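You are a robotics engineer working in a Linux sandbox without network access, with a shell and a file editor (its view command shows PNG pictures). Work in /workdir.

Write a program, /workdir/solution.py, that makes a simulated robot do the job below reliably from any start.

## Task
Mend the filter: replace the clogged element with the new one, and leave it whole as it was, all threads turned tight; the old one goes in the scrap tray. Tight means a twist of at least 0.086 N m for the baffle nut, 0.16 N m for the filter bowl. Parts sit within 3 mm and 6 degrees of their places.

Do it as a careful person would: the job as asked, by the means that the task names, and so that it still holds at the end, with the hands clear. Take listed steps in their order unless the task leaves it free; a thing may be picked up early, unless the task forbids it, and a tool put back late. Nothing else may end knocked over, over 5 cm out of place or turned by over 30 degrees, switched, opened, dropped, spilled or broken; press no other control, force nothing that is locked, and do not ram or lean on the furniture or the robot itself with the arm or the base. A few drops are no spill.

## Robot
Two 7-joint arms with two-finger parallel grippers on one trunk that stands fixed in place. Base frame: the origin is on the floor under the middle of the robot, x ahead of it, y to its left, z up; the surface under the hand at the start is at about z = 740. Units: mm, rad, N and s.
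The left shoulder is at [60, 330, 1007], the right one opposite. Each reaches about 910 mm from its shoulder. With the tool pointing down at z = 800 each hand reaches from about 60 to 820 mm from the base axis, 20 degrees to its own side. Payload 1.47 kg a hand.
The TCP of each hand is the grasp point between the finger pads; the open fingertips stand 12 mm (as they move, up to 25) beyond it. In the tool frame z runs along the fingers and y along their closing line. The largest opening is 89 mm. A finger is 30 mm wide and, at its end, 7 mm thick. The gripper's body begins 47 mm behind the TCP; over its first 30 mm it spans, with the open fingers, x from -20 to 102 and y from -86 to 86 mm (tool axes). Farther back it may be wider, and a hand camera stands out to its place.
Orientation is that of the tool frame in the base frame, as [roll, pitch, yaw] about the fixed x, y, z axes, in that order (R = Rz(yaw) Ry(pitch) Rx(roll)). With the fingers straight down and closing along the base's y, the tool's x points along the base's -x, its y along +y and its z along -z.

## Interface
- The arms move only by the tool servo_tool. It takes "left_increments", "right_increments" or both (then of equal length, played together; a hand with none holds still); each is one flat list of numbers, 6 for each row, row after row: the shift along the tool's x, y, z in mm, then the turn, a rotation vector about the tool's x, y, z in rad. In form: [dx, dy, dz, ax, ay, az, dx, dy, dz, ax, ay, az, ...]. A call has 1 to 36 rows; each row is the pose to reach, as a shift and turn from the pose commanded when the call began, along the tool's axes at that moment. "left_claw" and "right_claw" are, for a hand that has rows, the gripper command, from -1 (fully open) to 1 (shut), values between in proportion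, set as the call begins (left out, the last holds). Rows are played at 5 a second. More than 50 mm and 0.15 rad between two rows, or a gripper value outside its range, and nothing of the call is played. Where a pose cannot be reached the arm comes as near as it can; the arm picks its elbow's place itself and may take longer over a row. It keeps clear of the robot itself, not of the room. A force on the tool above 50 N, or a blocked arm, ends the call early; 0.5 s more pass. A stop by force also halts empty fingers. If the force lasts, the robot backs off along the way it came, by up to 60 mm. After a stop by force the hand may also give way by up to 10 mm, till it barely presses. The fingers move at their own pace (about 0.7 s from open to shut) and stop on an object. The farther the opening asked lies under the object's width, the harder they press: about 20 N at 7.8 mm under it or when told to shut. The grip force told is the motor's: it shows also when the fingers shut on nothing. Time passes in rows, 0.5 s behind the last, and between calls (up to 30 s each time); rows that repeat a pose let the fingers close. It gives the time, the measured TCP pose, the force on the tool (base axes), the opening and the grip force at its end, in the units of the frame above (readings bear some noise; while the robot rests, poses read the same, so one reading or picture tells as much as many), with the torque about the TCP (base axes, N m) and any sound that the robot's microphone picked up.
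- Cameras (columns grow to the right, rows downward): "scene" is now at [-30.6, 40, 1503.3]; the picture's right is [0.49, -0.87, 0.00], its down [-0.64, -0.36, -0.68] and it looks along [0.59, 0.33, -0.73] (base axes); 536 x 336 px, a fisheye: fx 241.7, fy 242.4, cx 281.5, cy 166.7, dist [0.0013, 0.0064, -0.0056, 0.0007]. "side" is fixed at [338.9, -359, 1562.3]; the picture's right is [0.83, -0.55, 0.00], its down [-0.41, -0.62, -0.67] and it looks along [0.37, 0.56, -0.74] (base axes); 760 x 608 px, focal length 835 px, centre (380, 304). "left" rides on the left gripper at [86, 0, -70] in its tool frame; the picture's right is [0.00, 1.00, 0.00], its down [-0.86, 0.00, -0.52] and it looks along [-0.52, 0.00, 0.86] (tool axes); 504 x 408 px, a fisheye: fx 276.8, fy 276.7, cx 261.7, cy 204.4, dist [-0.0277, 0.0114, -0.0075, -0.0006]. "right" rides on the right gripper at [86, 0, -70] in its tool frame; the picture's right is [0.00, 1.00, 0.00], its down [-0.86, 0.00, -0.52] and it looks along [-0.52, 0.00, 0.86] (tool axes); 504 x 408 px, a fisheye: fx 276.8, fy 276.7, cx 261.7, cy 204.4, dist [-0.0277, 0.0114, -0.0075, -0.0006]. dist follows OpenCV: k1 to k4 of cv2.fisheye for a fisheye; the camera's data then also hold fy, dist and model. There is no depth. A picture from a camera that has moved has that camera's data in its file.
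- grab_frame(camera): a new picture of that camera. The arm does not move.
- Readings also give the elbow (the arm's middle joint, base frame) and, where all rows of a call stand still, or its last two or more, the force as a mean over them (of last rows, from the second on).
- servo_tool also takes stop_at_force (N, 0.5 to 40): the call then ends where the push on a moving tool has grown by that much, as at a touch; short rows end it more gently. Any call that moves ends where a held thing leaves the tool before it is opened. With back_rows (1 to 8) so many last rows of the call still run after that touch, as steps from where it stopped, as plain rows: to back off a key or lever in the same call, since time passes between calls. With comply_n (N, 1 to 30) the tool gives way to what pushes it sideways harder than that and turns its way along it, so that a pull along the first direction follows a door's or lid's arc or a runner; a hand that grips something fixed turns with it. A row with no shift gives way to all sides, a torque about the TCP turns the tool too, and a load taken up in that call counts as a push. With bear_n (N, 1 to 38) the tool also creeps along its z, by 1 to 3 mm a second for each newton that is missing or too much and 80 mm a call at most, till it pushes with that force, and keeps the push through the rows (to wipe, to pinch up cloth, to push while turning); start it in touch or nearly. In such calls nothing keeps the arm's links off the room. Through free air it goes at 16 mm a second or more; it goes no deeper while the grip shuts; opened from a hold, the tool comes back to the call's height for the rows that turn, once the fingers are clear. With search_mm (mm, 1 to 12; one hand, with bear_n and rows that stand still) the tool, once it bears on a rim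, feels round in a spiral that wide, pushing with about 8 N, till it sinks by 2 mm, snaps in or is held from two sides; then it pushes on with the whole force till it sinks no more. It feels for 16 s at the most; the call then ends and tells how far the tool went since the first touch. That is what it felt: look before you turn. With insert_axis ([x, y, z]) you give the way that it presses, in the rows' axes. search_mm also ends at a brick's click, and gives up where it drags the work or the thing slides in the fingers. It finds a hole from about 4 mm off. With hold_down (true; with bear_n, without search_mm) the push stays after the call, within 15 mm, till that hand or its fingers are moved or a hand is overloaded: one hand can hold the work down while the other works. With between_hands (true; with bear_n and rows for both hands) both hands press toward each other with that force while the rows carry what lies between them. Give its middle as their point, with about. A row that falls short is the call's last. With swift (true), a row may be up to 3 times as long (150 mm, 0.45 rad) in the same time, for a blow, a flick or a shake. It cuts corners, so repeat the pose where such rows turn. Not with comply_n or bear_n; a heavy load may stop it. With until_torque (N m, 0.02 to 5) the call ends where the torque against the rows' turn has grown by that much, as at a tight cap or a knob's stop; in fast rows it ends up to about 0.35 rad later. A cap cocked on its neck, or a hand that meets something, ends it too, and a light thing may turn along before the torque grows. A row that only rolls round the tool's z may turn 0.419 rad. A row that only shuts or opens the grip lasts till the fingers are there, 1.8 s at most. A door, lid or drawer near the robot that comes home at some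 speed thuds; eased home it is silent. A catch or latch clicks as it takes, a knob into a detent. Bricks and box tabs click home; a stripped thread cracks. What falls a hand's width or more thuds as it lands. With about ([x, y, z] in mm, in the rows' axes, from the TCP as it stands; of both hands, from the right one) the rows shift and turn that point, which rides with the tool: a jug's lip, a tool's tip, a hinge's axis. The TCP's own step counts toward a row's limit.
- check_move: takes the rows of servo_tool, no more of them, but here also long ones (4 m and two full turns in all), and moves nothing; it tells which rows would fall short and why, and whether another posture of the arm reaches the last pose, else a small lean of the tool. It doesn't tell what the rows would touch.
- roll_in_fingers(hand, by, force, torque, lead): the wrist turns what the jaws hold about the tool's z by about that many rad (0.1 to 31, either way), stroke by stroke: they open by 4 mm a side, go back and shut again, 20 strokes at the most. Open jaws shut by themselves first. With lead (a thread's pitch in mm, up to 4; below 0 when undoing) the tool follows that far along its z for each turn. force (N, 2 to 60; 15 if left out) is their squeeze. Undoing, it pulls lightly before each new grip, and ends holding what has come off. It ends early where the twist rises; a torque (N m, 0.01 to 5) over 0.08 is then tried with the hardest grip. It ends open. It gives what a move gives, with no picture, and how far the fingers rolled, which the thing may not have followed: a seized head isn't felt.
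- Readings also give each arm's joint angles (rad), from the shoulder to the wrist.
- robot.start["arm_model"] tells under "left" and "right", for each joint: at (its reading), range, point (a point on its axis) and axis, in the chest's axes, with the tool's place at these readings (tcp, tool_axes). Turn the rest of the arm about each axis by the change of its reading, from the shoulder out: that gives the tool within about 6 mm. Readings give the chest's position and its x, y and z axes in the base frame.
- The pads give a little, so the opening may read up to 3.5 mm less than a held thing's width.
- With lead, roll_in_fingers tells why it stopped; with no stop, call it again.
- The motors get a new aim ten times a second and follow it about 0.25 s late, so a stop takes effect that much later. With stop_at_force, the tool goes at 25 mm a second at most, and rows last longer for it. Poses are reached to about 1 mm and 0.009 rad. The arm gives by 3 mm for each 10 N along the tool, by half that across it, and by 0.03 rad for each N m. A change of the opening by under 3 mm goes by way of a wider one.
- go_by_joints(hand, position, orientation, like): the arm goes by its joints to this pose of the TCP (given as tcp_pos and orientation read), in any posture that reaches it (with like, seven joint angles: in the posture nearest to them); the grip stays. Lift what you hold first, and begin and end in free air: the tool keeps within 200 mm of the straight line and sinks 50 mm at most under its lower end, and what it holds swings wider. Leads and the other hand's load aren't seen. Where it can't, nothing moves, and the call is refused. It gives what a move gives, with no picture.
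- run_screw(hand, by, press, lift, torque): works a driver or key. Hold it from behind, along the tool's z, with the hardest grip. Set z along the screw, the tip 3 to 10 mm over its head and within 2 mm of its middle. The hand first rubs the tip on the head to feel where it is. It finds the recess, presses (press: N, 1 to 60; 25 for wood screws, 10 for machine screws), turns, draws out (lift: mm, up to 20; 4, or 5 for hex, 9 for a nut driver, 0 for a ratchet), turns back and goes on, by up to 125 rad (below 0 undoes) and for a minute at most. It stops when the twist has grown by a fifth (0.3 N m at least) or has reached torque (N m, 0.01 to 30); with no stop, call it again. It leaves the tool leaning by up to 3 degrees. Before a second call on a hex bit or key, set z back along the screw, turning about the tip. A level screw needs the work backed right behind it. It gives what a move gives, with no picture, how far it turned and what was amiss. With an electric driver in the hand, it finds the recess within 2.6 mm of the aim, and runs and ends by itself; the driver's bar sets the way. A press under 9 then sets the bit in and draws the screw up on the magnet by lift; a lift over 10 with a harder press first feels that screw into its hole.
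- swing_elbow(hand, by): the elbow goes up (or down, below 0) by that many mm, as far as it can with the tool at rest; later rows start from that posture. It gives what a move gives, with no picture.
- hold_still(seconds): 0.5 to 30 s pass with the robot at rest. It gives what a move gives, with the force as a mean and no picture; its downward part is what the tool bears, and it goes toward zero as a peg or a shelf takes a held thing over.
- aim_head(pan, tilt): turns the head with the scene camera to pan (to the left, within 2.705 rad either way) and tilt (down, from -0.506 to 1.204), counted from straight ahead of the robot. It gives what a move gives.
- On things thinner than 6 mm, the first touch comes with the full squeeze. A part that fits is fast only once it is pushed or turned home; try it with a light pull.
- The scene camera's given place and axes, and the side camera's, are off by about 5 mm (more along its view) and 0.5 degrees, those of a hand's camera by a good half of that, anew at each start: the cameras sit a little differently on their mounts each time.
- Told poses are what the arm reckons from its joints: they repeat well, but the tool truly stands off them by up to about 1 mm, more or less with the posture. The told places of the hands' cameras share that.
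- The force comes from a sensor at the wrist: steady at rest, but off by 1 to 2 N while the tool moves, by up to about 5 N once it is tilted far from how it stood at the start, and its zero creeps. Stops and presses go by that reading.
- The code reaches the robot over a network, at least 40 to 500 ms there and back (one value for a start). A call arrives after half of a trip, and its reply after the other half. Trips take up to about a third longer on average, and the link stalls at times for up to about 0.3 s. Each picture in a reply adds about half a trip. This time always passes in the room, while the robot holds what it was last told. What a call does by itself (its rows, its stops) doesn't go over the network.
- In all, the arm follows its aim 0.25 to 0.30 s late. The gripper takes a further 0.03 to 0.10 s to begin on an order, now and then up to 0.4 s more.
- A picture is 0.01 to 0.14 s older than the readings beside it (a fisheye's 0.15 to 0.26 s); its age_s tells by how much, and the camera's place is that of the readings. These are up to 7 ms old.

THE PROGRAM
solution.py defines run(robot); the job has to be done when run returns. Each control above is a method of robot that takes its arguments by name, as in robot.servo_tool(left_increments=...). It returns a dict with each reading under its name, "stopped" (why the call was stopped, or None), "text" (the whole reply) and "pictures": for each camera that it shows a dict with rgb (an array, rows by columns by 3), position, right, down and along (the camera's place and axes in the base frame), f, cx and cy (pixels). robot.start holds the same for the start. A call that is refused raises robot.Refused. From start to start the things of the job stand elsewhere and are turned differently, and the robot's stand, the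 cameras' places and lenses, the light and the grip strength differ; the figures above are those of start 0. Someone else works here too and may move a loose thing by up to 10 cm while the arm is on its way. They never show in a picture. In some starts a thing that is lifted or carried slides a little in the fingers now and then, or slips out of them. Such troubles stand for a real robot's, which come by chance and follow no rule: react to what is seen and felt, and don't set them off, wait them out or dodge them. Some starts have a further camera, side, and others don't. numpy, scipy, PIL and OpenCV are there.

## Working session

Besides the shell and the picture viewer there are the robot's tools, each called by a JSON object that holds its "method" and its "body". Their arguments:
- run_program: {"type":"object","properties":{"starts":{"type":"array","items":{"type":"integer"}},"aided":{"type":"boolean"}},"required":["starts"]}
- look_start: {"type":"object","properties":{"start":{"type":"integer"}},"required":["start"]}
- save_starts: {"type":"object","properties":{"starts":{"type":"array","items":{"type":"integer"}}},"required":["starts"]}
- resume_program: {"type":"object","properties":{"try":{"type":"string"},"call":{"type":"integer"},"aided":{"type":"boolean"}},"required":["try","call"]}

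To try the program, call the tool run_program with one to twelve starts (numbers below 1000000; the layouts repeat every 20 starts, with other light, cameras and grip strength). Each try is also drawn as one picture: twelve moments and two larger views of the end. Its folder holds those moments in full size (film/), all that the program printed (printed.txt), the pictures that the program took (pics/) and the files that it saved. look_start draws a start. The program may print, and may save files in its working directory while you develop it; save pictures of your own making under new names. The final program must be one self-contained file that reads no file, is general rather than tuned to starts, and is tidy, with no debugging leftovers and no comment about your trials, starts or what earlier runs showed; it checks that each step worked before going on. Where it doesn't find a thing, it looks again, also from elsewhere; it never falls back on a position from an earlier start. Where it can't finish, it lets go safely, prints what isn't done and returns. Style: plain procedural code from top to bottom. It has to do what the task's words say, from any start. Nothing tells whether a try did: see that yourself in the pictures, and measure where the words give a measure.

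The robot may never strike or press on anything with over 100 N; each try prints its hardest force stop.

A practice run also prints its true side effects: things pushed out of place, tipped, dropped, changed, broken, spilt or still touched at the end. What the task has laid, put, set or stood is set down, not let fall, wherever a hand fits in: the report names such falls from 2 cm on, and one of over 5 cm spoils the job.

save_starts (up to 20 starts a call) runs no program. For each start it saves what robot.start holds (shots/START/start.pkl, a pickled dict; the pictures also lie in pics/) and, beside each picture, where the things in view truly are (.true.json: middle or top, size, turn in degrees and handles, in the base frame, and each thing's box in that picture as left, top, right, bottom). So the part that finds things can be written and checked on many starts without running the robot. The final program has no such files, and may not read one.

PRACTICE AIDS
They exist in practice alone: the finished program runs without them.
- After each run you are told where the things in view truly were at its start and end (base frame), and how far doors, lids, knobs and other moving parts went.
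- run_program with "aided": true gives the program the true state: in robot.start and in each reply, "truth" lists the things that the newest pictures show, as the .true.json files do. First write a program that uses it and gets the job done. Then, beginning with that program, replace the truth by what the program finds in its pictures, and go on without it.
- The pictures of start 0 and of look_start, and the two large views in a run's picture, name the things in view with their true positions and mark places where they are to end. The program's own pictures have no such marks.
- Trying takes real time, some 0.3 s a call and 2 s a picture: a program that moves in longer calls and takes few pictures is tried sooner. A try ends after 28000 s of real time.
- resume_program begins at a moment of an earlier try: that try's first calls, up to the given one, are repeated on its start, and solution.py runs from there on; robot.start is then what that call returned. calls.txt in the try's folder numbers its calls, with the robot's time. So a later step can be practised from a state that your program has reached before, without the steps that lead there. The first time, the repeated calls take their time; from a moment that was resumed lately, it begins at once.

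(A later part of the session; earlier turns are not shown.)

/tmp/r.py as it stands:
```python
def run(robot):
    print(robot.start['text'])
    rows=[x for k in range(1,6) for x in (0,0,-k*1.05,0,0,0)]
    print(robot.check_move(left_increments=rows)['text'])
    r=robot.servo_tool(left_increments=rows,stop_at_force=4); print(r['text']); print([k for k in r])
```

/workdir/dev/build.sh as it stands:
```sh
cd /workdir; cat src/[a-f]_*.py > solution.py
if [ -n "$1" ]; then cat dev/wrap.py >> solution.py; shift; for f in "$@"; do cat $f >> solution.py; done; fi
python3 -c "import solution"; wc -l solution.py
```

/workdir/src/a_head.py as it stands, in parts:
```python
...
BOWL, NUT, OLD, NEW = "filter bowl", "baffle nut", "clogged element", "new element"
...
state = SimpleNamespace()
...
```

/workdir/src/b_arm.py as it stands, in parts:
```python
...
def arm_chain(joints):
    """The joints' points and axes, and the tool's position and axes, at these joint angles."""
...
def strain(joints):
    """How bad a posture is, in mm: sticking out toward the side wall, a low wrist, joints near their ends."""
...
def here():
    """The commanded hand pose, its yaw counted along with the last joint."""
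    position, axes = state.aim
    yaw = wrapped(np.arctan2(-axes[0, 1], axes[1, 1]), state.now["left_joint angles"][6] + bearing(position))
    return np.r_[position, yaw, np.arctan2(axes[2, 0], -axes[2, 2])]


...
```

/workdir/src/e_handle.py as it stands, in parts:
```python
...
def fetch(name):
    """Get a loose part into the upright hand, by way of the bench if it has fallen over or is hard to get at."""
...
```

{"method": "run_program", "body": {"starts": [10384,20931,31552,42213,53874,64495,75116,86737,97358,108979,119600,230227], "aided": false}}

```text
start 10384: the program ran to its end; ended at 582 s after 306 calls; force stops 0; side effects: none; picture: runs/037_start10384/film.png
truly, at the start (base frame, mm): new element middle [466.0, -21.0, 757.0], turned 116.0 degrees; baffle nut middle [548.0, -10.0, 827.0], turned -90.0 degrees; filter bowl middle [548.0, -10.0, 828.0], turned -90.0 degrees; clogged element middle [548.0, -10.0, 801.0], turned -90.0 degrees; scrap tray top [622.0, 168.0, 744.0], turned -118.0 degrees; spares tray middle [478.0, 150.0, 746.0], turned -90.0 degrees; ejector plate middle [393.0, -223.0, 772.0], turned -90.0 degrees; scrap tray middle [622.0, 168.0, 755.0], turned -118.0 degrees; core plate middle [508.0, -213.0, 749.0], turned -90.0 degrees; cavity plate middle [623.0, -213.0, 751.0], turned -90.0 degrees; leaflet middle [820.0, 194.0, 873.0], turned -87.0 degrees
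truly, at the end (base frame, mm): new element middle [548.0, -10.0, 801.0], turned 110.0 degrees; baffle nut middle [548.0, -10.0, 827.0], turned 30.0 degrees; filter bowl middle [548.0, -10.0, 828.0], turned -174.0 degrees; clogged element middle [622.0, 167.0, 761.0], turned -48.0 degrees; scrap tray top [622.0, 168.0, 744.0], turned -118.0 degrees; spares tray middle [478.0, 150.0, 746.0], turned -90.0 degrees; scrap tray middle [622.0, 168.0, 755.0], turned -118.0 degrees; core plate middle [508.0, -213.0, 749.0], turned -90.0 degrees; cavity plate middle [623.0, -213.0, 751.0], turned -90.0 degrees; ejector plate middle [393.0, -223.0, 772.0], turned -90.0 degrees; leaflet middle [820.0, 194.0, 873.0], turned -87.0 degrees; spacer block middle [393.0, -623.0, 757.0], turned -90.0 degrees
The baffle nut is tight at 0.18 N m.
The filter bowl is tight at 0.25 N m.
The filter is mended.

start 20931: the program ran to its end; ended at 722 s after 332 calls; force stops 0; side effects: none; picture: runs/037_start20931/film.png
truly, at the start (base frame, mm): new element middle [738.0, 93.0, 757.0], turned -97.0 degrees; baffle nut middle [648.0, 90.0, 827.0], turned -90.0 degrees; filter bowl middle [648.0, 90.0, 828.0], turned -90.0 degrees; clogged element middle [648.0, 90.0, 801.0], turned -90.0 degrees; scrap tray top [699.0, 233.0, 744.0], turned -95.0 degrees; spares tray middle [578.0, 250.0, 746.0], turned -90.0 degrees; ejector plate middle [493.0, -123.0, 772.0], turned -90.0 degrees; core plate middle [608.0, -113.0, 749.0], turned -90.0 degrees
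truly, at the end (base frame, mm): new element middle [648.0, 89.0, 801.0], turned 169.0 degrees; baffle nut middle [648.0, 90.0, 827.0], turned 21.0 degrees; filter bowl middle [648.0, 90.0, 828.0], turned 147.0 degrees; clogged element middle [699.0, 232.0, 761.0], turned -54.0 degrees; scrap tray top [699.0, 233.0, 744.0], turned -95.0 degrees; scrap tray middle [699.0, 233.0, 755.0], turned -95.0 degrees; spares tray middle [578.0, 250.0, 746.0], turned -90.0 degrees; core plate middle [608.0, -113.0, 749.0], turned -90.0 degrees; cavity plate middle [723.0, -113.0, 751.0], turned -90.0 degrees; ejector plate middle [493.0, -123.0, 772.0], turned -90.0 degrees; leaflet middle [928.0, 274.0, 873.0], turned -79.0 degrees; spacer block middle [493.0, -523.0, 757.0], turned -90.0 degrees; spacer block middle [493.0, -593.0, 757.0], turned -90.0 degrees
The baffle nut is tight at 0.16 N m.
The filter bowl is tight at 0.26 N m.
The filter is mended.

start 31552: the program ran to its end; ended at 665 s after 316 calls; force stops 0; side effects: none; picture: runs/037_start31552/film.png
truly, at the start (base frame, mm): new element middle [575.0, 368.0, 757.0], turned -15.0 degrees; baffle nut middle [648.0, 90.0, 827.0], turned -90.0 degrees; filter bowl middle [648.0, 90.0, 828.0], turned -90.0 degrees; clogged element middle [648.0, 90.0, 801.0], turned -90.0 degrees; scrap tray top [718.0, 258.0, 744.0], turned -101.0 degrees; ejector plate middle [493.0, -123.0, 772.0], turned -90.0 degrees; core plate middle [608.0, -113.0, 749.0], turned -90.0 degrees; spares tray middle [578.0, 250.0, 746.0], turned -90.0 degrees
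truly, at the end (base frame, mm): new element middle [648.0, 90.0, 801.0], turned -52.0 degrees; baffle nut middle [648.0, 90.0, 827.0], turned 20.0 degrees; filter bowl middle [648.0, 90.0, 828.0], turned 150.0 degrees; clogged element middle [719.0, 255.0, 761.0], turned -51.0 degrees; scrap tray top [718.0, 258.0, 744.0], turned -101.0 degrees; scrap tray middle [718.0, 258.0, 755.0], turned -101.0 degrees; spares tray middle [578.0, 250.0, 746.0], turned -90.0 degrees; core plate middle [608.0, -113.0, 749.0], turned -90.0 degrees; cavity plate middle [723.0, -113.0, 751.0], turned -90.0 degrees; ejector plate middle [493.0, -123.0, 772.0], turned -90.0 degrees; leaflet middle [967.0, 214.0, 873.0], turned -109.0 degrees; spacer block middle [493.0, -523.0, 757.0], turned -90.0 degrees; spacer block middle [493.0, -593.0, 757.0], turned -90.0 degrees
The baffle nut is tight at 0.19 N m.
The filter bowl is tight at 0.26 N m.
The filter is mended.

start 42213: the program ran to its end; ended at 706 s after 338 calls; force stops 0; side effects: none; picture: runs/037_start42213/film.png
truly, at the start (base frame, mm): new element middle [484.0, 364.0, 757.0], turned -124.0 degrees; baffle nut middle [448.0, 40.0, 827.0], turned -90.0 degrees; filter bowl middle [448.0, 40.0, 828.0], turned -90.0 degrees; clogged element middle [448.0, 40.0, 801.0], turned -90.0 degrees; scrap tray top [510.0, 253.0, 744.0], turned -69.0 degrees; spares tray middle [378.0, 200.0, 746.0], turned -90.0 degrees; ejector plate middle [293.0, -173.0, 772.0], turned -90.0 degrees; core plate middle [408.0, -163.0, 749.0], turned -90.0 degrees
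truly, at the end (base frame, mm): new element middle [448.0, 41.0, 801.0], turned 180.0 degrees; baffle nut middle [448.0, 40.0, 827.0], turned 22.0 degrees; filter bowl middle [448.0, 40.0, 828.0], turned 138.0 degrees; clogged element middle [509.0, 252.0, 761.0], turned -39.0 degrees; scrap tray top [510.0, 253.0, 744.0], turned -69.0 degrees; spares tray middle [378.0, 200.0, 746.0], turned -90.0 degrees; core plate middle [408.0, -163.0, 749.0], turned -90.0 degrees; cavity plate middle [523.0, -163.0, 751.0], turned -90.0 degrees; scrap tray middle [510.0, 253.0, 755.0], turned -69.0 degrees; leaflet middle [747.0, 165.0, 873.0], turned -76.0 degrees; ejector plate middle [293.0, -173.0, 772.0], turned -90.0 degrees; spacer block middle [293.0, -573.0, 757.0], turned -90.0 degrees; spacer block middle [293.0, -643.0, 757.0], turned -90.0 degrees
The baffle nut is tight at 0.16 N m.
The filter bowl is tight at 0.25 N m.
The filter is mended.

start 53874: the program ran to its end; ended at 620 s after 332 calls; force stops 0; side effects: none; picture: runs/037_start53874/film.png
truly, at the start (base frame, mm): new element middle [734.0, 99.0, 757.0], turned 127.0 degrees; baffle nut middle [598.0, -10.0, 827.0], turned -90.0 degrees; filter bowl middle [598.0, -10.0, 828.0], turned -90.0 degrees; clogged element middle [598.0, -10.0, 801.0], turned -90.0 degrees; scrap tray top [467.0, -46.0, 744.0], turned -172.0 degrees; ejector plate middle [443.0, -223.0, 772.0], turned -90.0 degrees; scrap tray middle [467.0, -46.0, 755.0], turned -172.0 degrees; core plate middle [558.0, -213.0, 749.0], turned -90.0 degrees; spares tray middle [528.0, 150.0, 746.0], turned -90.0 degrees
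truly, at the end (base frame, mm): new element middle [598.0, -10.0, 801.0], turned 136.0 degrees; baffle nut middle [598.0, -10.0, 827.0], turned 14.0 degrees; filter bowl middle [598.0, -10.0, 828.0], turned 132.0 degrees; clogged element middle [467.0, -44.0, 761.0], turned -32.0 degrees; scrap tray top [467.0, -46.0, 744.0], turned -172.0 degrees; scrap tray middle [467.0, -46.0, 755.0], turned -172.0 degrees; spares tray middle [528.0, 150.0, 746.0], turned -90.0 degrees; core plate middle [558.0, -213.0, 749.0], turned -90.0 degrees; cavity plate middle [673.0, -213.0, 751.0], turned -90.0 degrees; ejector plate middle [443.0, -223.0, 772.0], turned -90.0 degrees; leaflet middle [944.0, 205.0, 873.0], turned -82.0 degrees; spacer block middle [443.0, -623.0, 757.0], turned -90.0 degrees
The baffle nut is tight at 0.17 N m.
The filter bowl is tight at 0.26 N m.
The filter is mended.

start 64495: the program ran to its end; ended at 638 s after 345 calls; force stops 0; side effects: none; picture: runs/037_start64495/film.png
truly, at the start (base frame, mm): new element middle [356.0, 351.0, 757.0], turned 63.0 degrees; baffle nut middle [448.0, 90.0, 827.0], turned -90.0 degrees; filter bowl middle [448.0, 90.0, 828.0], turned -90.0 degrees; clogged element middle [448.0, 90.0, 801.0], turned -90.0 degrees; scrap tray top [501.0, 281.0, 744.0], turned -94.0 degrees; cavity plate middle [523.0, -113.0, 751.0], turned -90.0 degrees; core plate middle [408.0, -113.0, 749.0], turned -90.0 degrees; ejector plate middle [293.0, -123.0, 772.0], turned -90.0 degrees; spares tray middle [378.0, 250.0, 746.0], turned -90.0 degrees; scrap tray middle [501.0, 281.0, 755.0], turned -94.0 degrees
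truly, at the end (base frame, mm): new element middle [448.0, 90.0, 801.0], turned -66.0 degrees; baffle nut middle [448.0, 90.0, 827.0], turned 41.0 degrees; filter bowl middle [448.0, 90.0, 828.0], turned 150.0 degrees; clogged element middle [501.0, 280.0, 761.0], turned -42.0 degrees; scrap tray top [501.0, 281.0, 744.0], turned -94.0 degrees; spares tray middle [378.0, 250.0, 746.0], turned -90.0 degrees; scrap tray middle [501.0, 281.0, 755.0], turned -94.0 degrees; core plate middle [408.0, -113.0, 749.0], turned -90.0 degrees; cavity plate middle [523.0, -113.0, 751.0], turned -90.0 degrees; ejector plate middle [293.0, -123.0, 772.0], turned -90.0 degrees; spacer block middle [293.0, -523.0, 757.0], turned -90.0 degrees; leaflet middle [757.0, 247.0, 873.0], turned -79.0 degrees; spacer block middle [293.0, -593.0, 757.0], turned -90.0 degrees; pin holder middle [508.0, -583.0, 754.0], turned -90.0 degrees
The baffle nut is tight at 0.19 N m.
The filter bowl is tight at 0.26 N m.
The filter is mended.

start 75116: the program ran to its end; ended at 503 s after 244 calls; force stops 0; side effects: none; picture: runs/037_start75116/film.png
truly, at the start (base frame, mm): new element middle [388.0, 67.0, 757.0], turned -114.0 degrees; baffle nut middle [448.0, 90.0, 827.0], turned -90.0 degrees; filter bowl middle [448.0, 90.0, 828.0], turned -90.0 degrees; clogged element middle [448.0, 90.0, 801.0], turned -90.0 degrees; scrap tray top [521.0, 223.0, 744.0], turned -97.0 degrees; spares tray middle [378.0, 250.0, 746.0], turned -90.0 degrees; scrap tray middle [521.0, 223.0, 755.0], turned -97.0 degrees; ejector plate middle [293.0, -123.0, 772.0], turned -90.0 degrees; core plate middle [408.0, -113.0, 749.0], turned -90.0 degrees; cavity plate middle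 [523.0, -113.0, 751.0], turned -90.0 degrees; leaflet middle [732.0, 247.0, 873.0], turned -94.0 degrees
truly, at the end (base frame, mm): new element middle [333.0, 28.0, 757.0], turned 75.0 degrees; baffle nut middle [511.0, 360.0, 749.0], turned -145.0 degrees; filter bowl middle [559.0, 87.0, 784.0], turned -106.0 degrees; clogged element middle [521.0, 221.0, 761.0], turned -62.0 degrees; scrap tray top [522.0, 223.0, 744.0], turned -97.0 degrees; core plate middle [408.0, -113.0, 749.0], turned -90.0 degrees; ejector plate middle [293.0, -123.0, 772.0], turned -90.0 degrees; spares tray middle [378.0, 250.0, 746.0], turned -90.0 degrees; cavity plate middle [523.0, -113.0, 751.0], turned -90.0 degrees; scrap tray middle [522.0, 223.0, 755.0], turned -97.0 degrees; spacer block middle [293.0, -523.0, 757.0], turned -90.0 degrees; spacer block middle [293.0, -593.0, 757.0], turned -90.0 degrees; pin holder middle [508.0, -583.0, 754.0], turned -90.0 degrees
Trying again: the new element slipped out of the fingers.
Stopped: it found no way there; nothing moved. Not done: install the new element, install the baffle nut, install the filter bowl

start 86737: the program ran to its end; ended at 697 s after 308 calls; force stops 0; side effects: none; picture: runs/037_start86737/film.png
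truly, at the start (base frame, mm): new element middle [553.0, 117.0, 757.0], turned 93.0 degrees; baffle nut middle [648.0, 90.0, 827.0], turned -90.0 degrees; filter bowl middle [648.0, 90.0, 828.0], turned -90.0 degrees; clogged element middle [648.0, 90.0, 801.0], turned -90.0 degrees; scrap tray top [726.0, 236.0, 744.0], turned -102.0 degrees; spares tray middle [578.0, 250.0, 746.0], turned -90.0 degrees
truly, at the end (base frame, mm): new element middle [648.0, 90.0, 801.0], turned 26.0 degrees; baffle nut middle [648.0, 90.0, 827.0], turned 22.0 degrees; filter bowl middle [648.0, 90.0, 828.0], turned 147.0 degrees; clogged element middle [725.0, 236.0, 761.0], turned -54.0 degrees; scrap tray top [726.0, 236.0, 744.0], turned -102.0 degrees; scrap tray middle [726.0, 236.0, 755.0], turned -102.0 degrees; spares tray middle [578.0, 250.0, 746.0], turned -90.0 degrees; core plate middle [608.0, -113.0, 749.0], turned -90.0 degrees; cavity plate middle [723.0, -113.0, 751.0], turned -90.0 degrees; leaflet middle [948.0, 170.0, 873.0], turned -91.0 degrees; ejector plate middle [493.0, -123.0, 772.0], turned -90.0 degrees; spacer block middle [493.0, -523.0, 757.0], turned -90.0 degrees; spacer block middle [493.0, -593.0, 757.0], turned -90.0 degrees
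The baffle nut is tight at 0.16 N m.
The filter bowl is tight at 0.26 N m.
The filter is mended.

start 97358: the program ran to its end; ended at 604 s after 297 calls; force stops 0; side effects: none; picture: runs/037_start97358/film.png
truly, at the start (base frame, mm): new element middle [433.0, 52.0, 757.0], turned 59.0 degrees; baffle nut middle [548.0, -10.0, 827.0], turned -90.0 degrees; filter bowl middle [548.0, -10.0, 828.0], turned -90.0 degrees; clogged element middle [548.0, -10.0, 801.0], turned -90.0 degrees; scrap tray top [603.0, 207.0, 744.0], turned -78.0 degrees; ejector plate middle [393.0, -223.0, 772.0], turned -90.0 degrees; spares tray middle [478.0, 150.0, 746.0], turned -90.0 degrees; core plate middle [508.0, -213.0, 749.0], turned -90.0 degrees; scrap tray middle [603.0, 207.0, 755.0], turned -78.0 degrees; cavity plate middle [623.0, -213.0, 751.0], turned -90.0 degrees
truly, at the end (base frame, mm): new element middle [548.0, -10.0, 801.0], turned 15.0 degrees; baffle nut middle [548.0, -10.0, 827.0], turned 24.0 degrees; filter bowl middle [548.0, -10.0, 828.0], turned 135.0 degrees; clogged element middle [602.0, 205.0, 761.0], turned 35.0 degrees; scrap tray top [603.0, 207.0, 744.0], turned -78.0 degrees; spares tray middle [478.0, 150.0, 746.0], turned -90.0 degrees; core plate middle [508.0, -213.0, 749.0], turned -90.0 degrees; cavity plate middle [623.0, -213.0, 751.0], turned -90.0 degrees; scrap tray middle [603.0, 207.0, 755.0], turned -78.0 degrees; leaflet middle [840.0, 122.0, 873.0], turned -82.0 degrees; ejector plate middle [393.0, -223.0, 772.0], turned -90.0 degrees; spacer block middle [393.0, -623.0, 757.0], turned -90.0 degrees
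The baffle nut is tight at 0.17 N m.
The filter bowl is tight at 0.26 N m.
The filter is mended.

start 108979: the program ran to its end; ended at 714 s after 304 calls; force stops 0; side effects: none; picture: runs/037_start108979/film.png
truly, at the start (base frame, mm): new element middle [657.0, 57.0, 757.0], turned 88.0 degrees; baffle nut middle [548.0, 40.0, 827.0], turned -90.0 degrees; filter bowl middle [548.0, 40.0, 828.0], turned -90.0 degrees; clogged element middle [548.0, 40.0, 801.0], turned -90.0 degrees; scrap tray top [620.0, 230.0, 744.0], turned -113.0 degrees; spares tray middle [478.0, 200.0, 746.0], turned -90.0 degrees; ejector plate middle [393.0, -173.0, 772.0], turned -90.0 degrees; core plate middle [508.0, -163.0, 749.0], turned -90.0 degrees; scrap tray middle [620.0, 230.0, 755.0], turned -113.0 degrees; cavity plate middle [623.0, -163.0, 751.0], turned -90.0 degrees
truly, at the end (base frame, mm): new element middle [547.0, 40.0, 801.0], turned 47.0 degrees; baffle nut middle [548.0, 40.0, 827.0], turned 104.0 degrees; filter bowl middle [548.0, 40.0, 828.0], turned 149.0 degrees; clogged element middle [619.0, 229.0, 761.0], turned -47.0 degrees; scrap tray top [620.0, 230.0, 744.0], turned -113.0 degrees; spares tray middle [478.0, 200.0, 746.0], turned -90.0 degrees; scrap tray middle [620.0, 230.0, 755.0], turned -113.0 degrees; core plate middle [508.0, -163.0, 749.0], turned -90.0 degrees; cavity plate middle [623.0, -163.0, 751.0], turned -90.0 degrees; ejector plate middle [393.0, -173.0, 772.0], turned -90.0 degrees; leaflet middle [878.0, 133.0, 873.0], turned -93.0 degrees; spacer block middle [393.0, -573.0, 757.0], turned -90.0 degrees; spacer block middle [393.0, -643.0, 757.0], turned -90.0 degrees
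The baffle nut is tight at 0.21 N m.
The filter bowl is tight at 0.26 N m.
The filter is mended.

start 119600: the program ran to its end; ended at 627 s after 301 calls; force stops 0; side effects: none; picture: runs/037_start119600/film.png
truly, at the start (base frame, mm): new element middle [557.0, 135.0, 757.0], turned 149.0 degrees; baffle nut middle [548.0, 40.0, 827.0], turned -90.0 degrees; filter bowl middle [548.0, 40.0, 828.0], turned -90.0 degrees; clogged element middle [548.0, 40.0, 801.0], turned -90.0 degrees; scrap tray top [691.0, 201.0, 744.0], turned -123.0 degrees; ejector plate middle [393.0, -173.0, 772.0], turned -90.0 degrees; core plate middle [508.0, -163.0, 749.0], turned -90.0 degrees; spares tray middle [478.0, 200.0, 746.0], turned -90.0 degrees; cavity plate middle [623.0, -163.0, 751.0], turned -90.0 degrees
truly, at the end (base frame, mm): new element middle [548.0, 40.0, 801.0], turned 47.0 degrees; baffle nut middle [548.0, 40.0, 827.0], turned 36.0 degrees; filter bowl middle [548.0, 40.0, 828.0], turned 146.0 degrees; clogged element middle [691.0, 200.0, 761.0], turned -58.0 degrees; scrap tray top [691.0, 201.0, 744.0], turned -123.0 degrees; spares tray middle [478.0, 200.0, 746.0], turned -90.0 degrees; core plate middle [508.0, -163.0, 749.0], turned -90.0 degrees; cavity plate middle [623.0, -163.0, 751.0], turned -90.0 degrees; scrap tray middle [691.0, 201.0, 755.0], turned -123.0 degrees; ejector plate middle [393.0, -173.0, 772.0], turned -90.0 degrees; spacer block middle [393.0, -573.0, 757.0], turned -90.0 degrees; leaflet middle [894.0, 254.0, 873.0], turned -91.0 degrees; spacer block middle [393.0, -643.0, 757.0], turned -90.0 degrees
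The baffle nut is tight at 0.17 N m.
The filter bowl is tight at 0.28 N m.
The filter is mended.

start 230227: the program ran to its end; ended at 673 s after 323 calls; force stops 0; side effects: none; picture: runs/037_start230227/film.png
truly, at the start (base frame, mm): new element middle [376.0, 23.0, 757.0], turned 68.0 degrees; baffle nut middle [498.0, -10.0, 827.0], turned -90.0 degrees; filter bowl middle [498.0, -10.0, 828.0], turned -90.0 degrees; clogged element middle [498.0, -10.0, 801.0], turned -90.0 degrees; scrap tray top [594.0, 158.0, 744.0], turned -120.0 degrees; core plate middle [458.0, -213.0, 749.0], turned -90.0 degrees; ejector plate middle [343.0, -223.0, 772.0], turned -90.0 degrees; cavity plate middle [573.0, -213.0, 751.0], turned -90.0 degrees; spares tray middle [428.0, 150.0, 746.0], turned -90.0 degrees; scrap tray middle [594.0, 158.0, 755.0], turned -120.0 degrees
truly, at the end (base frame, mm): new element middle [498.0, -10.0, 801.0], turned 13.0 degrees; baffle nut middle [498.0, -10.0, 827.0], turned 28.0 degrees; filter bowl middle [498.0, -10.0, 828.0], turned 133.0 degrees; clogged element middle [595.0, 157.0, 761.0], turned -35.0 degrees; scrap tray top [594.0, 158.0, 744.0], turned -120.0 degrees; spares tray middle [428.0, 150.0, 746.0], turned -90.0 degrees; scrap tray middle [594.0, 158.0, 755.0], turned -120.0 degrees; core plate middle [458.0, -213.0, 749.0], turned -90.0 degrees; cavity plate middle [573.0, -213.0, 751.0], turned -90.0 degrees; ejector plate middle [343.0, -223.0, 772.0], turned -90.0 degrees; leaflet middle [812.0, 221.0, 873.0], turned -88.0 degrees; spacer block middle [343.0, -623.0, 757.0], turned -90.0 degrees
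The baffle nut is tight at 0.16 N m.
The filter bowl is tight at 0.28 N m.
The filter is mended.
```

```bash
cd /workdir; ls runs/037_start75116; tail -75 runs/037_start75116/calls.txt | cut -c1-260
```

```text
calls.txt
film
film.png
pics
printed.txt
solution.py
169 358.0 s go_by_joints
170 359.9 s servo_tool
171 361.6 s servo_tool
172 362.3 s grab_frame
173 364.6 s servo_tool
174 365.3 s grab_frame
175 366.7 s servo_tool
176 369.4 s servo_tool
177 372.9 s servo_tool
178 374.1 s servo_tool
179 376.2 s servo_tool
180 376.9 s grab_frame
181 378.5 s go_by_joints
182 380.4 s servo_tool
183 381.6 s go_by_joints
184 383.5 s servo_tool
185 385.1 s servo_tool
186 385.8 s grab_frame
187 388.0 s servo_tool
188 388.6 s grab_frame
189 390.0 s servo_tool
190 393.7 s servo_tool
191 395.2 s servo_tool
192 398.3 s servo_tool
193 400.0 s servo_tool
194 404.8 s hold_still
195 406.4 s servo_tool
196 408.1 s servo_tool
197 411.8 s servo_tool
198 415.7 s servo_tool
199 416.8 s servo_tool
200 418.5 s servo_tool
201 420.0 s servo_tool
202 421.6 s servo_tool
203 422.3 s grab_frame
204 425.4 s servo_tool
205 426.1 s grab_frame
206 429.5 s servo_tool
207 430.2 s grab_frame
208 434.8 s servo_tool
209 437.7 s servo_tool
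210 439.2 s servo_tool
211 439.9 s grab_frame
212 442.0 s servo_tool
213 442.7 s grab_frame
214 444.1 s servo_tool
215 447.8 s servo_tool
216 449.3 s servo_tool
217 452.6 s servo_tool
218 455.3 s go_by_joints
219 459.0 s servo_tool
220 460.2 s go_by_joints
221 463.9 s servo_tool
222 464.6 s grab_frame
223 466.3 s go_by_joints
224 467.8 s go_by_joints
225 469.1 s go_by_joints
226 471.1 s servo_tool
227 472.7 s go_by_joints
228 475.0 s servo_tool
229 477.3 s servo_tool
230 480.0 s servo_tool
231 483.9 s servo_tool
232 485.2 s servo_tool
233 487.3 s servo_tool
234 488.8 s servo_tool
235 491.0 s go_by_joints
236 492.5 s go_by_joints
237 494.1 s go_by_joints
238 495.8 s go_by_joints
239 497.3 s go_by_joints
240 498.9 s go_by_joints
241 500.4 s go_by_joints
242 501.9 s servo_tool
243 503.1 s servo_tool
```

View /workdir/runs/037_start75116/film.png

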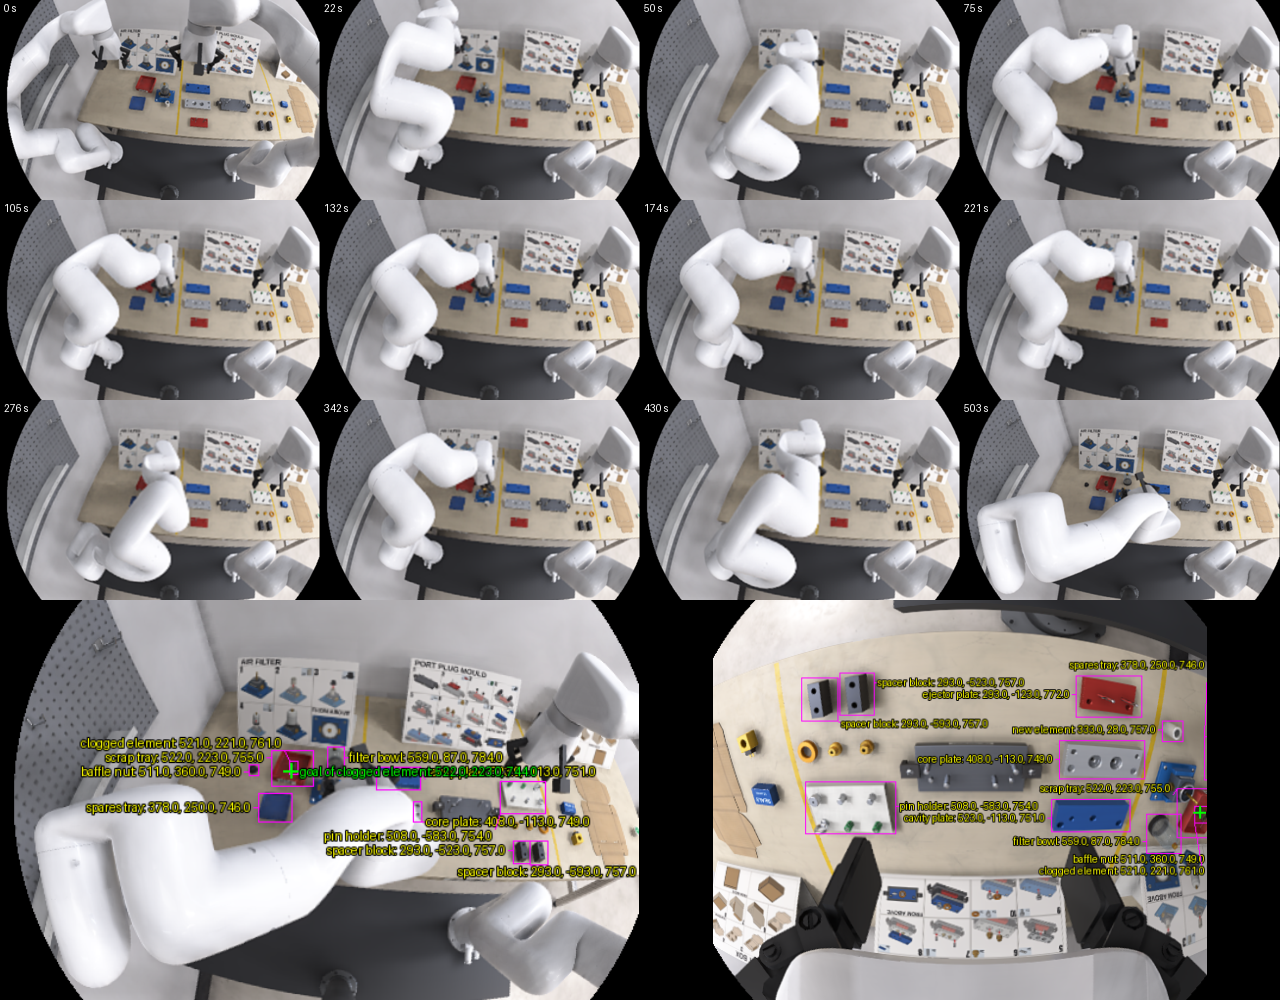

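```bash
cd /workdir; sh dev/build.sh dev; cat dev/wrap.py; cat dev/res.py; cat dev/slip.py; cat dev/f.sh
```

```text
1262 solution.py


# ======== dev wrapper
import sys as _sys, pickle as _pk, traceback as _tb
_LOG=[]; _T={}; _depth=[0]; _EV=[]; _mx={'out':0,'F':0}
def _r(x):
    if isinstance(x,np.ndarray): return np.round(x,2).tolist() if x.size<8 else '..'
    if isinstance(x,(float,np.floating)): return round(float(x),2)
    if isinstance(x,tuple): return tuple(_r(y) for y in x)
    if isinstance(x,list): return '[%d]'%len(x)
    if callable(x): return x.__name__
    return x
def _trace(n):
    f=globals()[n]
    def g(*a,**k):
        print(' '*_depth[0]+'>',n,*[_r(x) for x in a]); _depth[0]+=1
        try: v=f(*a,**k)
        finally: _depth[0]-=1
        if v is not None: print(' '*_depth[0]+'<',n,_r(v),(_r(tilt_of(v[0])) if n=='best_fit' and v[0] else ''))
        if n=='recover': _EV.append('recover(%s)'%str(a[0])[4:40])
        if n=='find': _EV.append('find(%s err%d tilt%d/%s)'%(a[0][:4],np.linalg.norm(state.places[a[0]][0]+state.origin-_T.get(a[0],{}).get('centre',0)),np.degrees(tilt_of(state.places[a[0]])),_T.get(a[0],{}).get('tilt')))
        if n=='pick_up' and abs(v)>.02: _EV.append('lean%.2f'%v)
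        if n=='feel_top': _EV.append('%s'%_r(v))
        if n=='still_there' and not v: _EV.append('moved(%s)'%a[0][:7])
        if n=='tighten' and v: _EV.append('M%.2f'%(state.now['left_moment'][2]-a[1]))
        if n in('screw_on','slide_on','set_down','close_on') and not v: _EV.append('FAIL '+n)
        return v
    g.__name__=n; globals()[n]=g
for _n in 'survey remove discard install take_off lift_off screw_on slide_on tighten feel_top feel_down holds_fast recover fetch park scrap set_down pick_up plan_grip close_on find identify still_there best_fit travel withdraw lower_onto_filter'.split(): _trace(_n)
class _Robot:
    def __init__(s,r): s.r=r; s.start=r.start; s.Refused=r.Refused; s.n=0
    def __getattr__(s,name):
        def call(**k):
            if '_hook' in globals(): _hook(s,name,k)
            r=getattr(s.r,name)(**k); s.n+=1
            for t in r.get('truth',[]):
                if 'centre' in t: _T[t['name']]=t
            ind=' '*_depth[0]
            if name=='grab_frame':
                _LOG.append(dict(tag='%d'%s.n,pic=r['pictures']['left'],hand=here(),w=state.now['left_width'],truth=dict(_T),mount=state.mount,origin=state.origin,places=dict(state.places)))
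                print(ind+'#%d PIC %d'%(s.n,len(_LOG)-1),[(n[:3],[int(x) for x in t['centre']],t['tilt']) for n,t in _T.items() if n in LOOKS]); return r
            q=np.array(r['left_joint angles']); P,A,_,_=arm_chain(q); out=[int((P[1]-135*A[1])[1]),int((P[3]+145*A[3])[1]+25),int((P[5]+100*A[5])[1])]
            if FILTER in state.places: _mx['out']=max(_mx['out'],max(out)-round(state.places[FILTER][0][1]))
            if 'like' in k: _mx['dq']=max(_mx.get('dq',0),round(float(np.abs(q-k['like']).max()),2))
            _mx['F']=max(_mx['F'],round(float(np.linalg.norm(r['left_contact_force']))))
            p=np.array(r['left_tcp_pos']); R=Rotation.from_euler('xyz',r['left_orientation']).as_matrix(); ih=''
            if state.held in _T: ih='IN %s %s'%(np.round((np.array(_T[state.held]['centre'])-p)@R).astype(int),_T[state.held]['tilt'])
            print(ind+'#%d'%s.n,name[:5],{a[:9]:_r(b) for a,b in k.items() if a not in('hand','position','orientation')},'t',r['time'],_r(p-state.origin),'y%.2f'%np.arctan2(-R[0,1],R[1,1]),'F',r['left_contact_force'],'M',r['left_moment'][2],'w',r['left_width'],'q',np.round(q[[0,1,6]],1),out,ih,(r['stopped'] or '')[11:75])
            x=[l for l in r['text'].split('\n') if not l.startswith(('time','left','right','chest','head','stopped','hardest','stops so'))]
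            if x: print(ind+'  X',x); _EV.extend(l[:40] for l in x if 'leant' in l or 'heard' in l)
            return r
        return call
_run=run
def run(robot):
    so=_sys.stdout; _sys.stdout=open('log.txt','w'); rb=_Robot(robot)
    try: _run(rb); '_after' in globals() and _after()
    except Exception: _tb.print_exc(file=_sys.stdout); _EV.append('EXC '+_tb.format_exc()[-200:])
    finally:
        _pk.dump(_LOG,open('log.pkl','wb')); _pk.dump({k:v for k,v in vars(state).items() if k not in('robot','now')},open('state.pkl','wb')); _sys.stdout.close(); _sys.stdout=so
    print([l.strip()[:150] for l in open('log.txt') if l.startswith(('The ','Stopped'))],'calls',rb.n,'pics',len(_LOG),_mx,' '.join(_EV))

# resume support: RES=(run, picture index whose places apply, [steps])
def _run(robot):
    L=_pk.load(open('/workdir/runs/%s/log.pkl'%RES[0],'rb')); vars(state).update(_pk.load(open('/workdir/runs/%s/state.pkl'%RES[0],'rb')))
    e=[e for e in L if int(e['tag'])<=RES[1]][-1]
    vars(state).update(robot=robot,now=robot.start,held=None,places=e['places']); state.aim=measured(); state.lost_at=here()[:2]
    try: RES[2](); print('The end')
    except (Stuck,Mishap) as x: print('Stopped',x)

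_H={'n':0,'held':None,'k':0,'plan':None,'shut':False}
def _hook(s,name,k):
    if _H['plan'] is None:
        rng=np.random.default_rng(int(abs(sum(s.start['left_tcp_pos']))*10)+int(s.start['pictures']['left']['rgb'].sum())%1000)
        _H['rng']=rng; _H['plan']={BOWL:2,NUT:2,OLD:0,NEW:0}
    if _H["shut"]: s.r.servo_tool(left_increments=[0]*36,left_claw=1); s.n+=1; _H['shut']=False; return
    if state.held and name=='servo_tool' and here()[2]>160 and _H['plan'][state.held] and np.hypot(*k['left_increments'][-6:-4])>20 and np.linalg.norm(here()[:2]-state.places[FILTER][0][:2])>30 and _H['rng'].random()<.6:
        _H['plan'][state.held]-=1; k['left_claw']=1-2*(state.now['left_width']+6)/89; _H['shut']=True
        _EV.append('\n  DROP(%s #%d)'%(state.held[:7],s.n)); print('DROP')
sed "s/'left_incr': //; s/servo //; s/(left hand): //; s/the force on the tool changed.*/TOUCH/; s/, / /g; s/^ *//; s/'//g; s/ q \[[^]]*\] \[[^]]*\]//; s/ t [0-9.]* / /; s/stop_at_f/sf/; s/left_claw/claw/" | grep -v "go_by\|> travel\|close_on\|still_there\|> feel_down\|holds_fast" | cut -c1-${1:-135}
```

{"method": "run_program", "body": {"starts": [75116], "aided": true}}

```text
start 75116: the program ran to its end; ended at 736 s after 336 calls; force stops 0; side effects: none; picture: runs/038_start75116/film.png
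truly, at the start (base frame, mm): new element middle [388.0, 67.0, 757.0], turned -114.0 degrees; baffle nut middle [448.0, 90.0, 827.0], turned -90.0 degrees; filter bowl middle [448.0, 90.0, 828.0], turned -90.0 degrees; clogged element middle [448.0, 90.0, 801.0], turned -90.0 degrees; scrap tray top [521.0, 223.0, 744.0], turned -97.0 degrees; spares tray middle [378.0, 250.0, 746.0], turned -90.0 degrees; scrap tray middle [521.0, 223.0, 755.0], turned -97.0 degrees; ejector plate middle [293.0, -123.0, 772.0], turned -90.0 degrees; core plate middle [408.0, -113.0, 749.0], turned -90.0 degrees; cavity plate middle [523.0, -113.0, 751.0], turned -90.0 degrees; leaflet middle [732.0, 247.0, 873.0], turned -94.0 degrees
truly, at the end (base frame, mm): new element middle [448.0, 90.0, 801.0], turned -108.0 degrees; baffle nut middle [448.0, 90.0, 827.0], turned 33.0 degrees; filter bowl middle [448.0, 90.0, 828.0], turned -167.0 degrees; clogged element middle [521.0, 221.0, 761.0], turned -49.0 degrees; scrap tray top [522.0, 223.0, 744.0], turned -97.0 degrees; scrap tray middle [522.0, 223.0, 755.0], turned -97.0 degrees; spares tray middle [378.0, 250.0, 746.0], turned -90.0 degrees; core plate middle [408.0, -113.0, 749.0], turned -90.0 degrees; cavity plate middle [523.0, -113.0, 751.0], turned -90.0 degrees; ejector plate middle [293.0, -123.0, 772.0], turned -90.0 degrees; leaflet middle [732.0, 247.0, 873.0], turned -94.0 degrees; spacer block middle [293.0, -523.0, 757.0], turned -90.0 degrees; spacer block middle [293.0, -593.0, 757.0], turned -90.0 degrees; pin holder middle [508.0, -583.0, 754.0], turned -90.0 degrees
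['The baffle nut is tight at 0.18 N m.', 'The filter bowl is tight at 0.26 N m.', 'The filter is mended.'] calls 336 pics 21 {'out': 342, 'F': 9, 'dq': 0.1} 0.51 -0.1 -0.2 0.33 0.33 M0.18 -0.2 M0.26 0.1
```

```bash
cd /workdir; cat dev/build.sh; cat > /tmp/go.py <<'E'

def _go():
    state.places.pop(NEW,None); state.lost_at=np.array([333.,28])
    print('Q',state.now['left_joint angles'],here(), state.now['left_elbow'])
    global take_posture
    tp=take_posture
    def take_posture(j):
        P,A,_,_=arm_chain(j)
        print('ASK',np.round(j,2),round(strain(j)),np.round(P[[3,5]]).tolist(), np.round(P[3]+145*A[3]), np.round(P[1]-135*A[1])); tp(j); print('GOT',state.now['left_joint angles'])
    try: fetch(NEW)
    except state.robot.Refused as e: print('REFUSED',e)
RES=('038_start75116',185,_go)
E
cat dev/res.py /tmp/go.py > /tmp/r.py; sh dev/build.sh dev /tmp/r.py; grep -n "install new\|PIC" runs/038_start75116/log.txt | cut -c1-60
```

```text
cd /workdir; cat src/[a-f]_*.py > solution.py
if [ -n "$1" ]; then cat dev/wrap.py >> solution.py; shift; for f in "$@"; do cat $f >> solution.py; done; fi
python3 -c "import solution"; wc -l solution.py
1282 solution.py
12: #10 PIC 0 [('new', [388, 67, 757], 0), ('baf', [448, 90,
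18: #13 PIC 1 [('new', [388, 67, 757], 0), ('baf', [448, 90,
22: #16 PIC 2 [('new', [388, 67, 757], 0), ('baf', [448, 90,
25: #18 PIC 3 [('new', [388, 67, 757], 0), ('baf', [448, 90,
29: #21 PIC 4 [('new', [388, 67, 757], 0), ('baf', [448, 90,
32: #23 PIC 5 [('new', [388, 67, 757], 0), ('baf', [448, 90,
36: #26 PIC 6 [('new', [388, 67, 757], 0), ('baf', [448, 90,
40: #29 PIC 7 [('new', [388, 67, 757], 0), ('baf', [448, 90,
122:  #69 PIC 8 [('new', [388, 67, 757], 0), ('baf', [448, 9
135:   #76 PIC 9 [('new', [388, 67, 757], 0), ('baf', [448, 
258:  #148 PIC 10 [('new', [388, 67, 757], 0), ('baf', [511,
271:   #155 PIC 11 [('new', [388, 67, 757], 0), ('baf', [511
300:    #169 PIC 12 [('new', [388, 67, 757], 0), ('baf', [51
304:    #171 PIC 13 [('new', [388, 67, 757], 0), ('baf', [51
316:    #177 PIC 14 [('new', [388, 67, 757], 0), ('baf', [51
319:> install new element
331:    #183 PIC 15 [('new', [388, 67, 757], 0), ('baf', [51
335:    #185 PIC 16 [('new', [388, 67, 757], 0), ('baf', [51
383:    #209 PIC 17 [('new', [448, 90, 801], 0), ('baf', [51
387:    #211 PIC 18 [('new', [448, 90, 801], 0), ('baf', [51
526:    #295 PIC 19 [('new', [448, 90, 801], 0), ('baf', [44
530:    #297 PIC 20 [('new', [448, 90, 801], 0), ('baf', [44
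```

{"method": "resume_program", "body": {"try": "037_start75116", "call": 233, "aided": true}}

```text
start 75116: the program ran to its end; ended at 501 s after 8 calls; force stops 0; side effects: none; picture: runs/039_start75116/film.png
truly, at the start (base frame, mm): new element middle [388.0, 67.0, 757.0], turned -114.0 degrees; baffle nut middle [448.0, 90.0, 827.0], turned -90.0 degrees; filter bowl middle [448.0, 90.0, 828.0], turned -90.0 degrees; clogged element middle [448.0, 90.0, 801.0], turned -90.0 degrees; scrap tray top [521.0, 223.0, 744.0], turned -97.0 degrees; spares tray middle [378.0, 250.0, 746.0], turned -90.0 degrees; scrap tray middle [521.0, 223.0, 755.0], turned -97.0 degrees; ejector plate middle [293.0, -123.0, 772.0], turned -90.0 degrees; core plate middle [408.0, -113.0, 749.0], turned -90.0 degrees; cavity plate middle [523.0, -113.0, 751.0], turned -90.0 degrees; leaflet middle [732.0, 247.0, 873.0], turned -94.0 degrees
truly, at the end (base frame, mm): new element middle [333.0, 28.0, 757.0], turned 75.0 degrees; baffle nut middle [511.0, 360.0, 749.0], turned -145.0 degrees; filter bowl middle [559.0, 87.0, 784.0], turned -106.0 degrees; clogged element middle [521.0, 221.0, 761.0], turned -62.0 degrees; scrap tray top [522.0, 223.0, 744.0], turned -97.0 degrees; core plate middle [408.0, -113.0, 749.0], turned -90.0 degrees; ejector plate middle [293.0, -123.0, 772.0], turned -90.0 degrees; spares tray middle [378.0, 250.0, 746.0], turned -90.0 degrees; cavity plate middle [523.0, -113.0, 751.0], turned -90.0 degrees; scrap tray middle [522.0, 223.0, 755.0], turned -97.0 degrees; spacer block middle [293.0, -523.0, 757.0], turned -90.0 degrees; spacer block middle [293.0, -593.0, 757.0], turned -90.0 degrees; pin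 holder middle [508.0, -583.0, 754.0], turned -90.0 degrees
['The end'] calls 7 pics 0 {'out': 359, 'F': 1, 'dq': 0.07}
```

```bash
cd /workdir; cut -c1-220 runs/039_start75116/log.txt; cat dev/fake.py; grep -l "no way" runs/*/log.txt runs/*/printed.txt | head
```

```text
Q [2.557, 0.471, -1.283, 2.349, -0.756, 1.101, 2.283] [335.8         28.2        170.39170005   3.67604507   1.14800047] [-34.0, 207.1, 1261.0]
> fetch new element
 > pick_up new element
  #1 servo {'left_incr': '[6]', 'left_claw': -1.0} t 488.8 [336.0, 28.1, 170.49] y-2.61 F [0.2, -0.5, 0.3] M -0.01 w 88.9 q [2.6 0.5 2.3] [442, 264, -67]  
  > find new element [333.0, 28.0]
   > travel [390.66, 24.77, 230.0, 0.05, 0.0]
ASK [ 2.42  0.34 -1.12  2.33 -0.87  1.2   2.37] 0 [[1.0, 215.0, 535.0], [134.0, -29.0, 321.0]] [135. 249. 579.] [-29. 431. 267.]
    #2 go_by {'like': '[7]'} t 490.7 [335.9, 28.0, 170.59] y-2.61 F [0.1, -0.4, 0.7] M -0.02 w 88.9 q [2.4 0.3 2.4] [427, 275, -78]  
GOT [2.377, 0.319, -1.075, 2.33, -0.89, 1.218, 2.384]
ASK [ 2.05  0.21 -0.72  2.32 -0.98  1.32  2.45] 0 [[45.0, 225.0, 545.0], [138.0, -33.0, 325.0]] [184. 258. 565.] [-60. 392. 267.]
    #3 go_by {'like': '[7]'} t 493.0 [336.1, 28.5, 170.69] y-2.60 F [-0.1, -0.6, 0.4] M -0.03 w 88.9 q [2.  0.2 2.4] [385, 284, -85]  
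GOT [1.993, 0.201, -0.667, 2.316, -0.99, 1.33, 2.449]
ASK [ 1.64  0.17 -0.3   2.31 -1.04  1.39  2.48] 0 [[68.0, 230.0, 547.0], [140.0, -34.0, 326.0]] [210. 262. 554.] [-75. 339. 267.]
    #4 go_by {'like': '[7]'} t 495.4 [335.4, 28.4, 170.59] y-2.61 F [0.1, -0.5, 0.6] M 0.0 w 88.9 q [1.6 0.2 2.5] [333, 287, -89]  
GOT [1.599, 0.168, -0.253, 2.309, -1.038, 1.395, 2.482]
ASK [ 2.01  0.2  -0.68  2.32 -0.99  1.33  2.45] 0 [[48.0, 226.0, 545.0], [138.0, -32.0, 326.0]] [188. 259. 564.] [-62. 387. 267.]
    #5 go_by {'like': '[7]'} t 497.1 [335.4, 28.7, 170.29] y-2.61 F [0.1, -0.7, 0.3] M 0.0 w 88.9 q [1.9 0.2 2.5] [378, 285, -85]  
GOT [1.941, 0.194, -0.611, 2.316, -0.997, 1.34, 2.454]
ASK [ 2.39  0.32 -1.09  2.33 -0.88  1.22  2.38] 0 [[8.0, 217.0, 537.0], [135.0, -30.0, 323.0]] [143. 252. 578.] [-32. 428. 267.]
    #6 go_by {'like': '[7]'} t 498.6 [335.3, 28.3, 170.59] y-2.60 F [0.4, -0.5, 0.7] M 0.01 w 88.9 q [2.3 0.3 2.4] [423, 278, -78]  
GOT [2.34, 0.295, -1.035, 2.328, -0.902, 1.237, 2.389]
ASK [ 2.63  0.59 -1.37  2.36 -0.64  1.03  2.2 ] 0 [[-65.0, 200.0, 504.0], [127.0, -24.0, 313.0]] [ 52. 233. 583.] [ -6. 447. 267.]
    #7 go_by {'like': '[7]'} t 500.1 [335.8, 29.0, 170.39] y-2.60 F [-0.1, -0.6, 0.4] M -0.02 w 88.9 q [2.6 0.6 2.2] [447, 258, -56]  
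GOT [2.628, 0.595, -1.372, 2.365, -0.635, 1.023, 2.196]
ASK [ 2.71  0.92 -1.47  2.39 -0.27  0.89  1.92] 0 [[-133.0, 184.0, 440.0], [115.0, -20.0, 296.0]] [-47. 207. 555.] [  4. 453. 267.]
REFUSED it found no way there; nothing moved
The end
import sys; sys.path.insert(0,'dev')
from vis import *
from scipy import ndimage
from scipy.spatial.transform import Rotation as R
S=sol(); st=S.state; mx={}
def setq(q):
    P,A,t,T=S.arm_chain(q); st.now={'left_joint angles':q,'left_width':40,'left_elbow':P[3]+st.origin,'left_tcp_pos':t+st.origin,'left_orientation':R.from_matrix(T).as_euler('xyz'),'stopped':None}; st.aim=(t,T)
    for k,v in dict(s=S.strain(q)+S.flip_risk(q),mq2=-q[1],sing=-np.hypot(q[1],np.cos(q[2])),q2=q[1],q3=q[2],elb=-P[3][1],body=max(P[2:7,1].max()+60,(P[1]-135*A[1])[1]+50,(P[5]+100*A[5])[1])-st.places[S.FILTER][0][1],bulge=(P[3]+145*A[3])[1]+25-st.places[S.FILTER][0][1]).items(): mx[k]=round(float(max(mx.get(k,-999),v)),2)
    return st.now
def glide(goal,step=40,**k):
    for p in np.linspace(S.here(),goal,16)[1:]: setq(S.follow(st.now['left_joint angles'],p)[0])
S.glide=glide
class Rb:
    def go_by_joints(s,like,**k):
        q=np.array(like); p=S.here(); return setq(S.follow(q+rng.uniform(-.15,.15)*np.linalg.svd(S.follow(q,p)[1])[2][-1],p)[0])
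rng=np.random.default_rng(1); N=int(sys.argv[1])
for run in sys.argv[2:]:
    run=run.split('/')[-1]; L,V=session(S,run); st.robot=Rb(); st.held=None
    for i in range(8): S.carve(V(i))
    base=next(e['places'] for e in L if len(e['places'])==6); bad=[]; lean=0; mx.clear()
    st.places=dict(base); setq(S.READY.copy()); S.travel(S.on_axis(170)); q0=st.now['left_joint angles']
    for name in(S.NEW,S.NUT,S.BOWL):
        st.places=dict(base); room=ndimage.distance_transform_edt(S.on_bench()&(S.height_map(name)==0))*4
        d=S.distance_from(base[name][0]); C=S.GRID[(room>S.PARTS[name].radius+6)&(d<100)&(d>30)]
        setq(q0); S.travel(S.plan_grip(name,[])); q1=st.now['left_joint angles']
        for xy in [base[name][0][:2],*C[rng.choice(len(C),N)]]:
            st.places=dict(base); st.places[name]=(np.r_[xy,base[name][0][2]],np.eye(3)); setq(q1); stage='plan'
            try:
                pose=S.plan_grip(name,[]); stage='go'; S.travel(pose); glide(pose); lean+=pose[4]!=0; stage='back'
                S.travel(S.on_axis(170,S.STROKE),then=S.whole_stroke(S.BOWL)[::-1])
                if mx['s']>220: bad.append((name[:3],pose.round(1).tolist(),round(mx.pop('s'))))
            except S.Stuck as e: bad.append((name[:3],xy.astype(int).tolist(),stage))
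        base={k:v for k,v in base.items() if k!=name}
    print(run,base[S.FILTER][0][:2].round(),'leans',lean,mx,len(bad),bad[:4],flush=True)
runs/039_start75116/log.txt
runs/037_start75116/printed.txt
```

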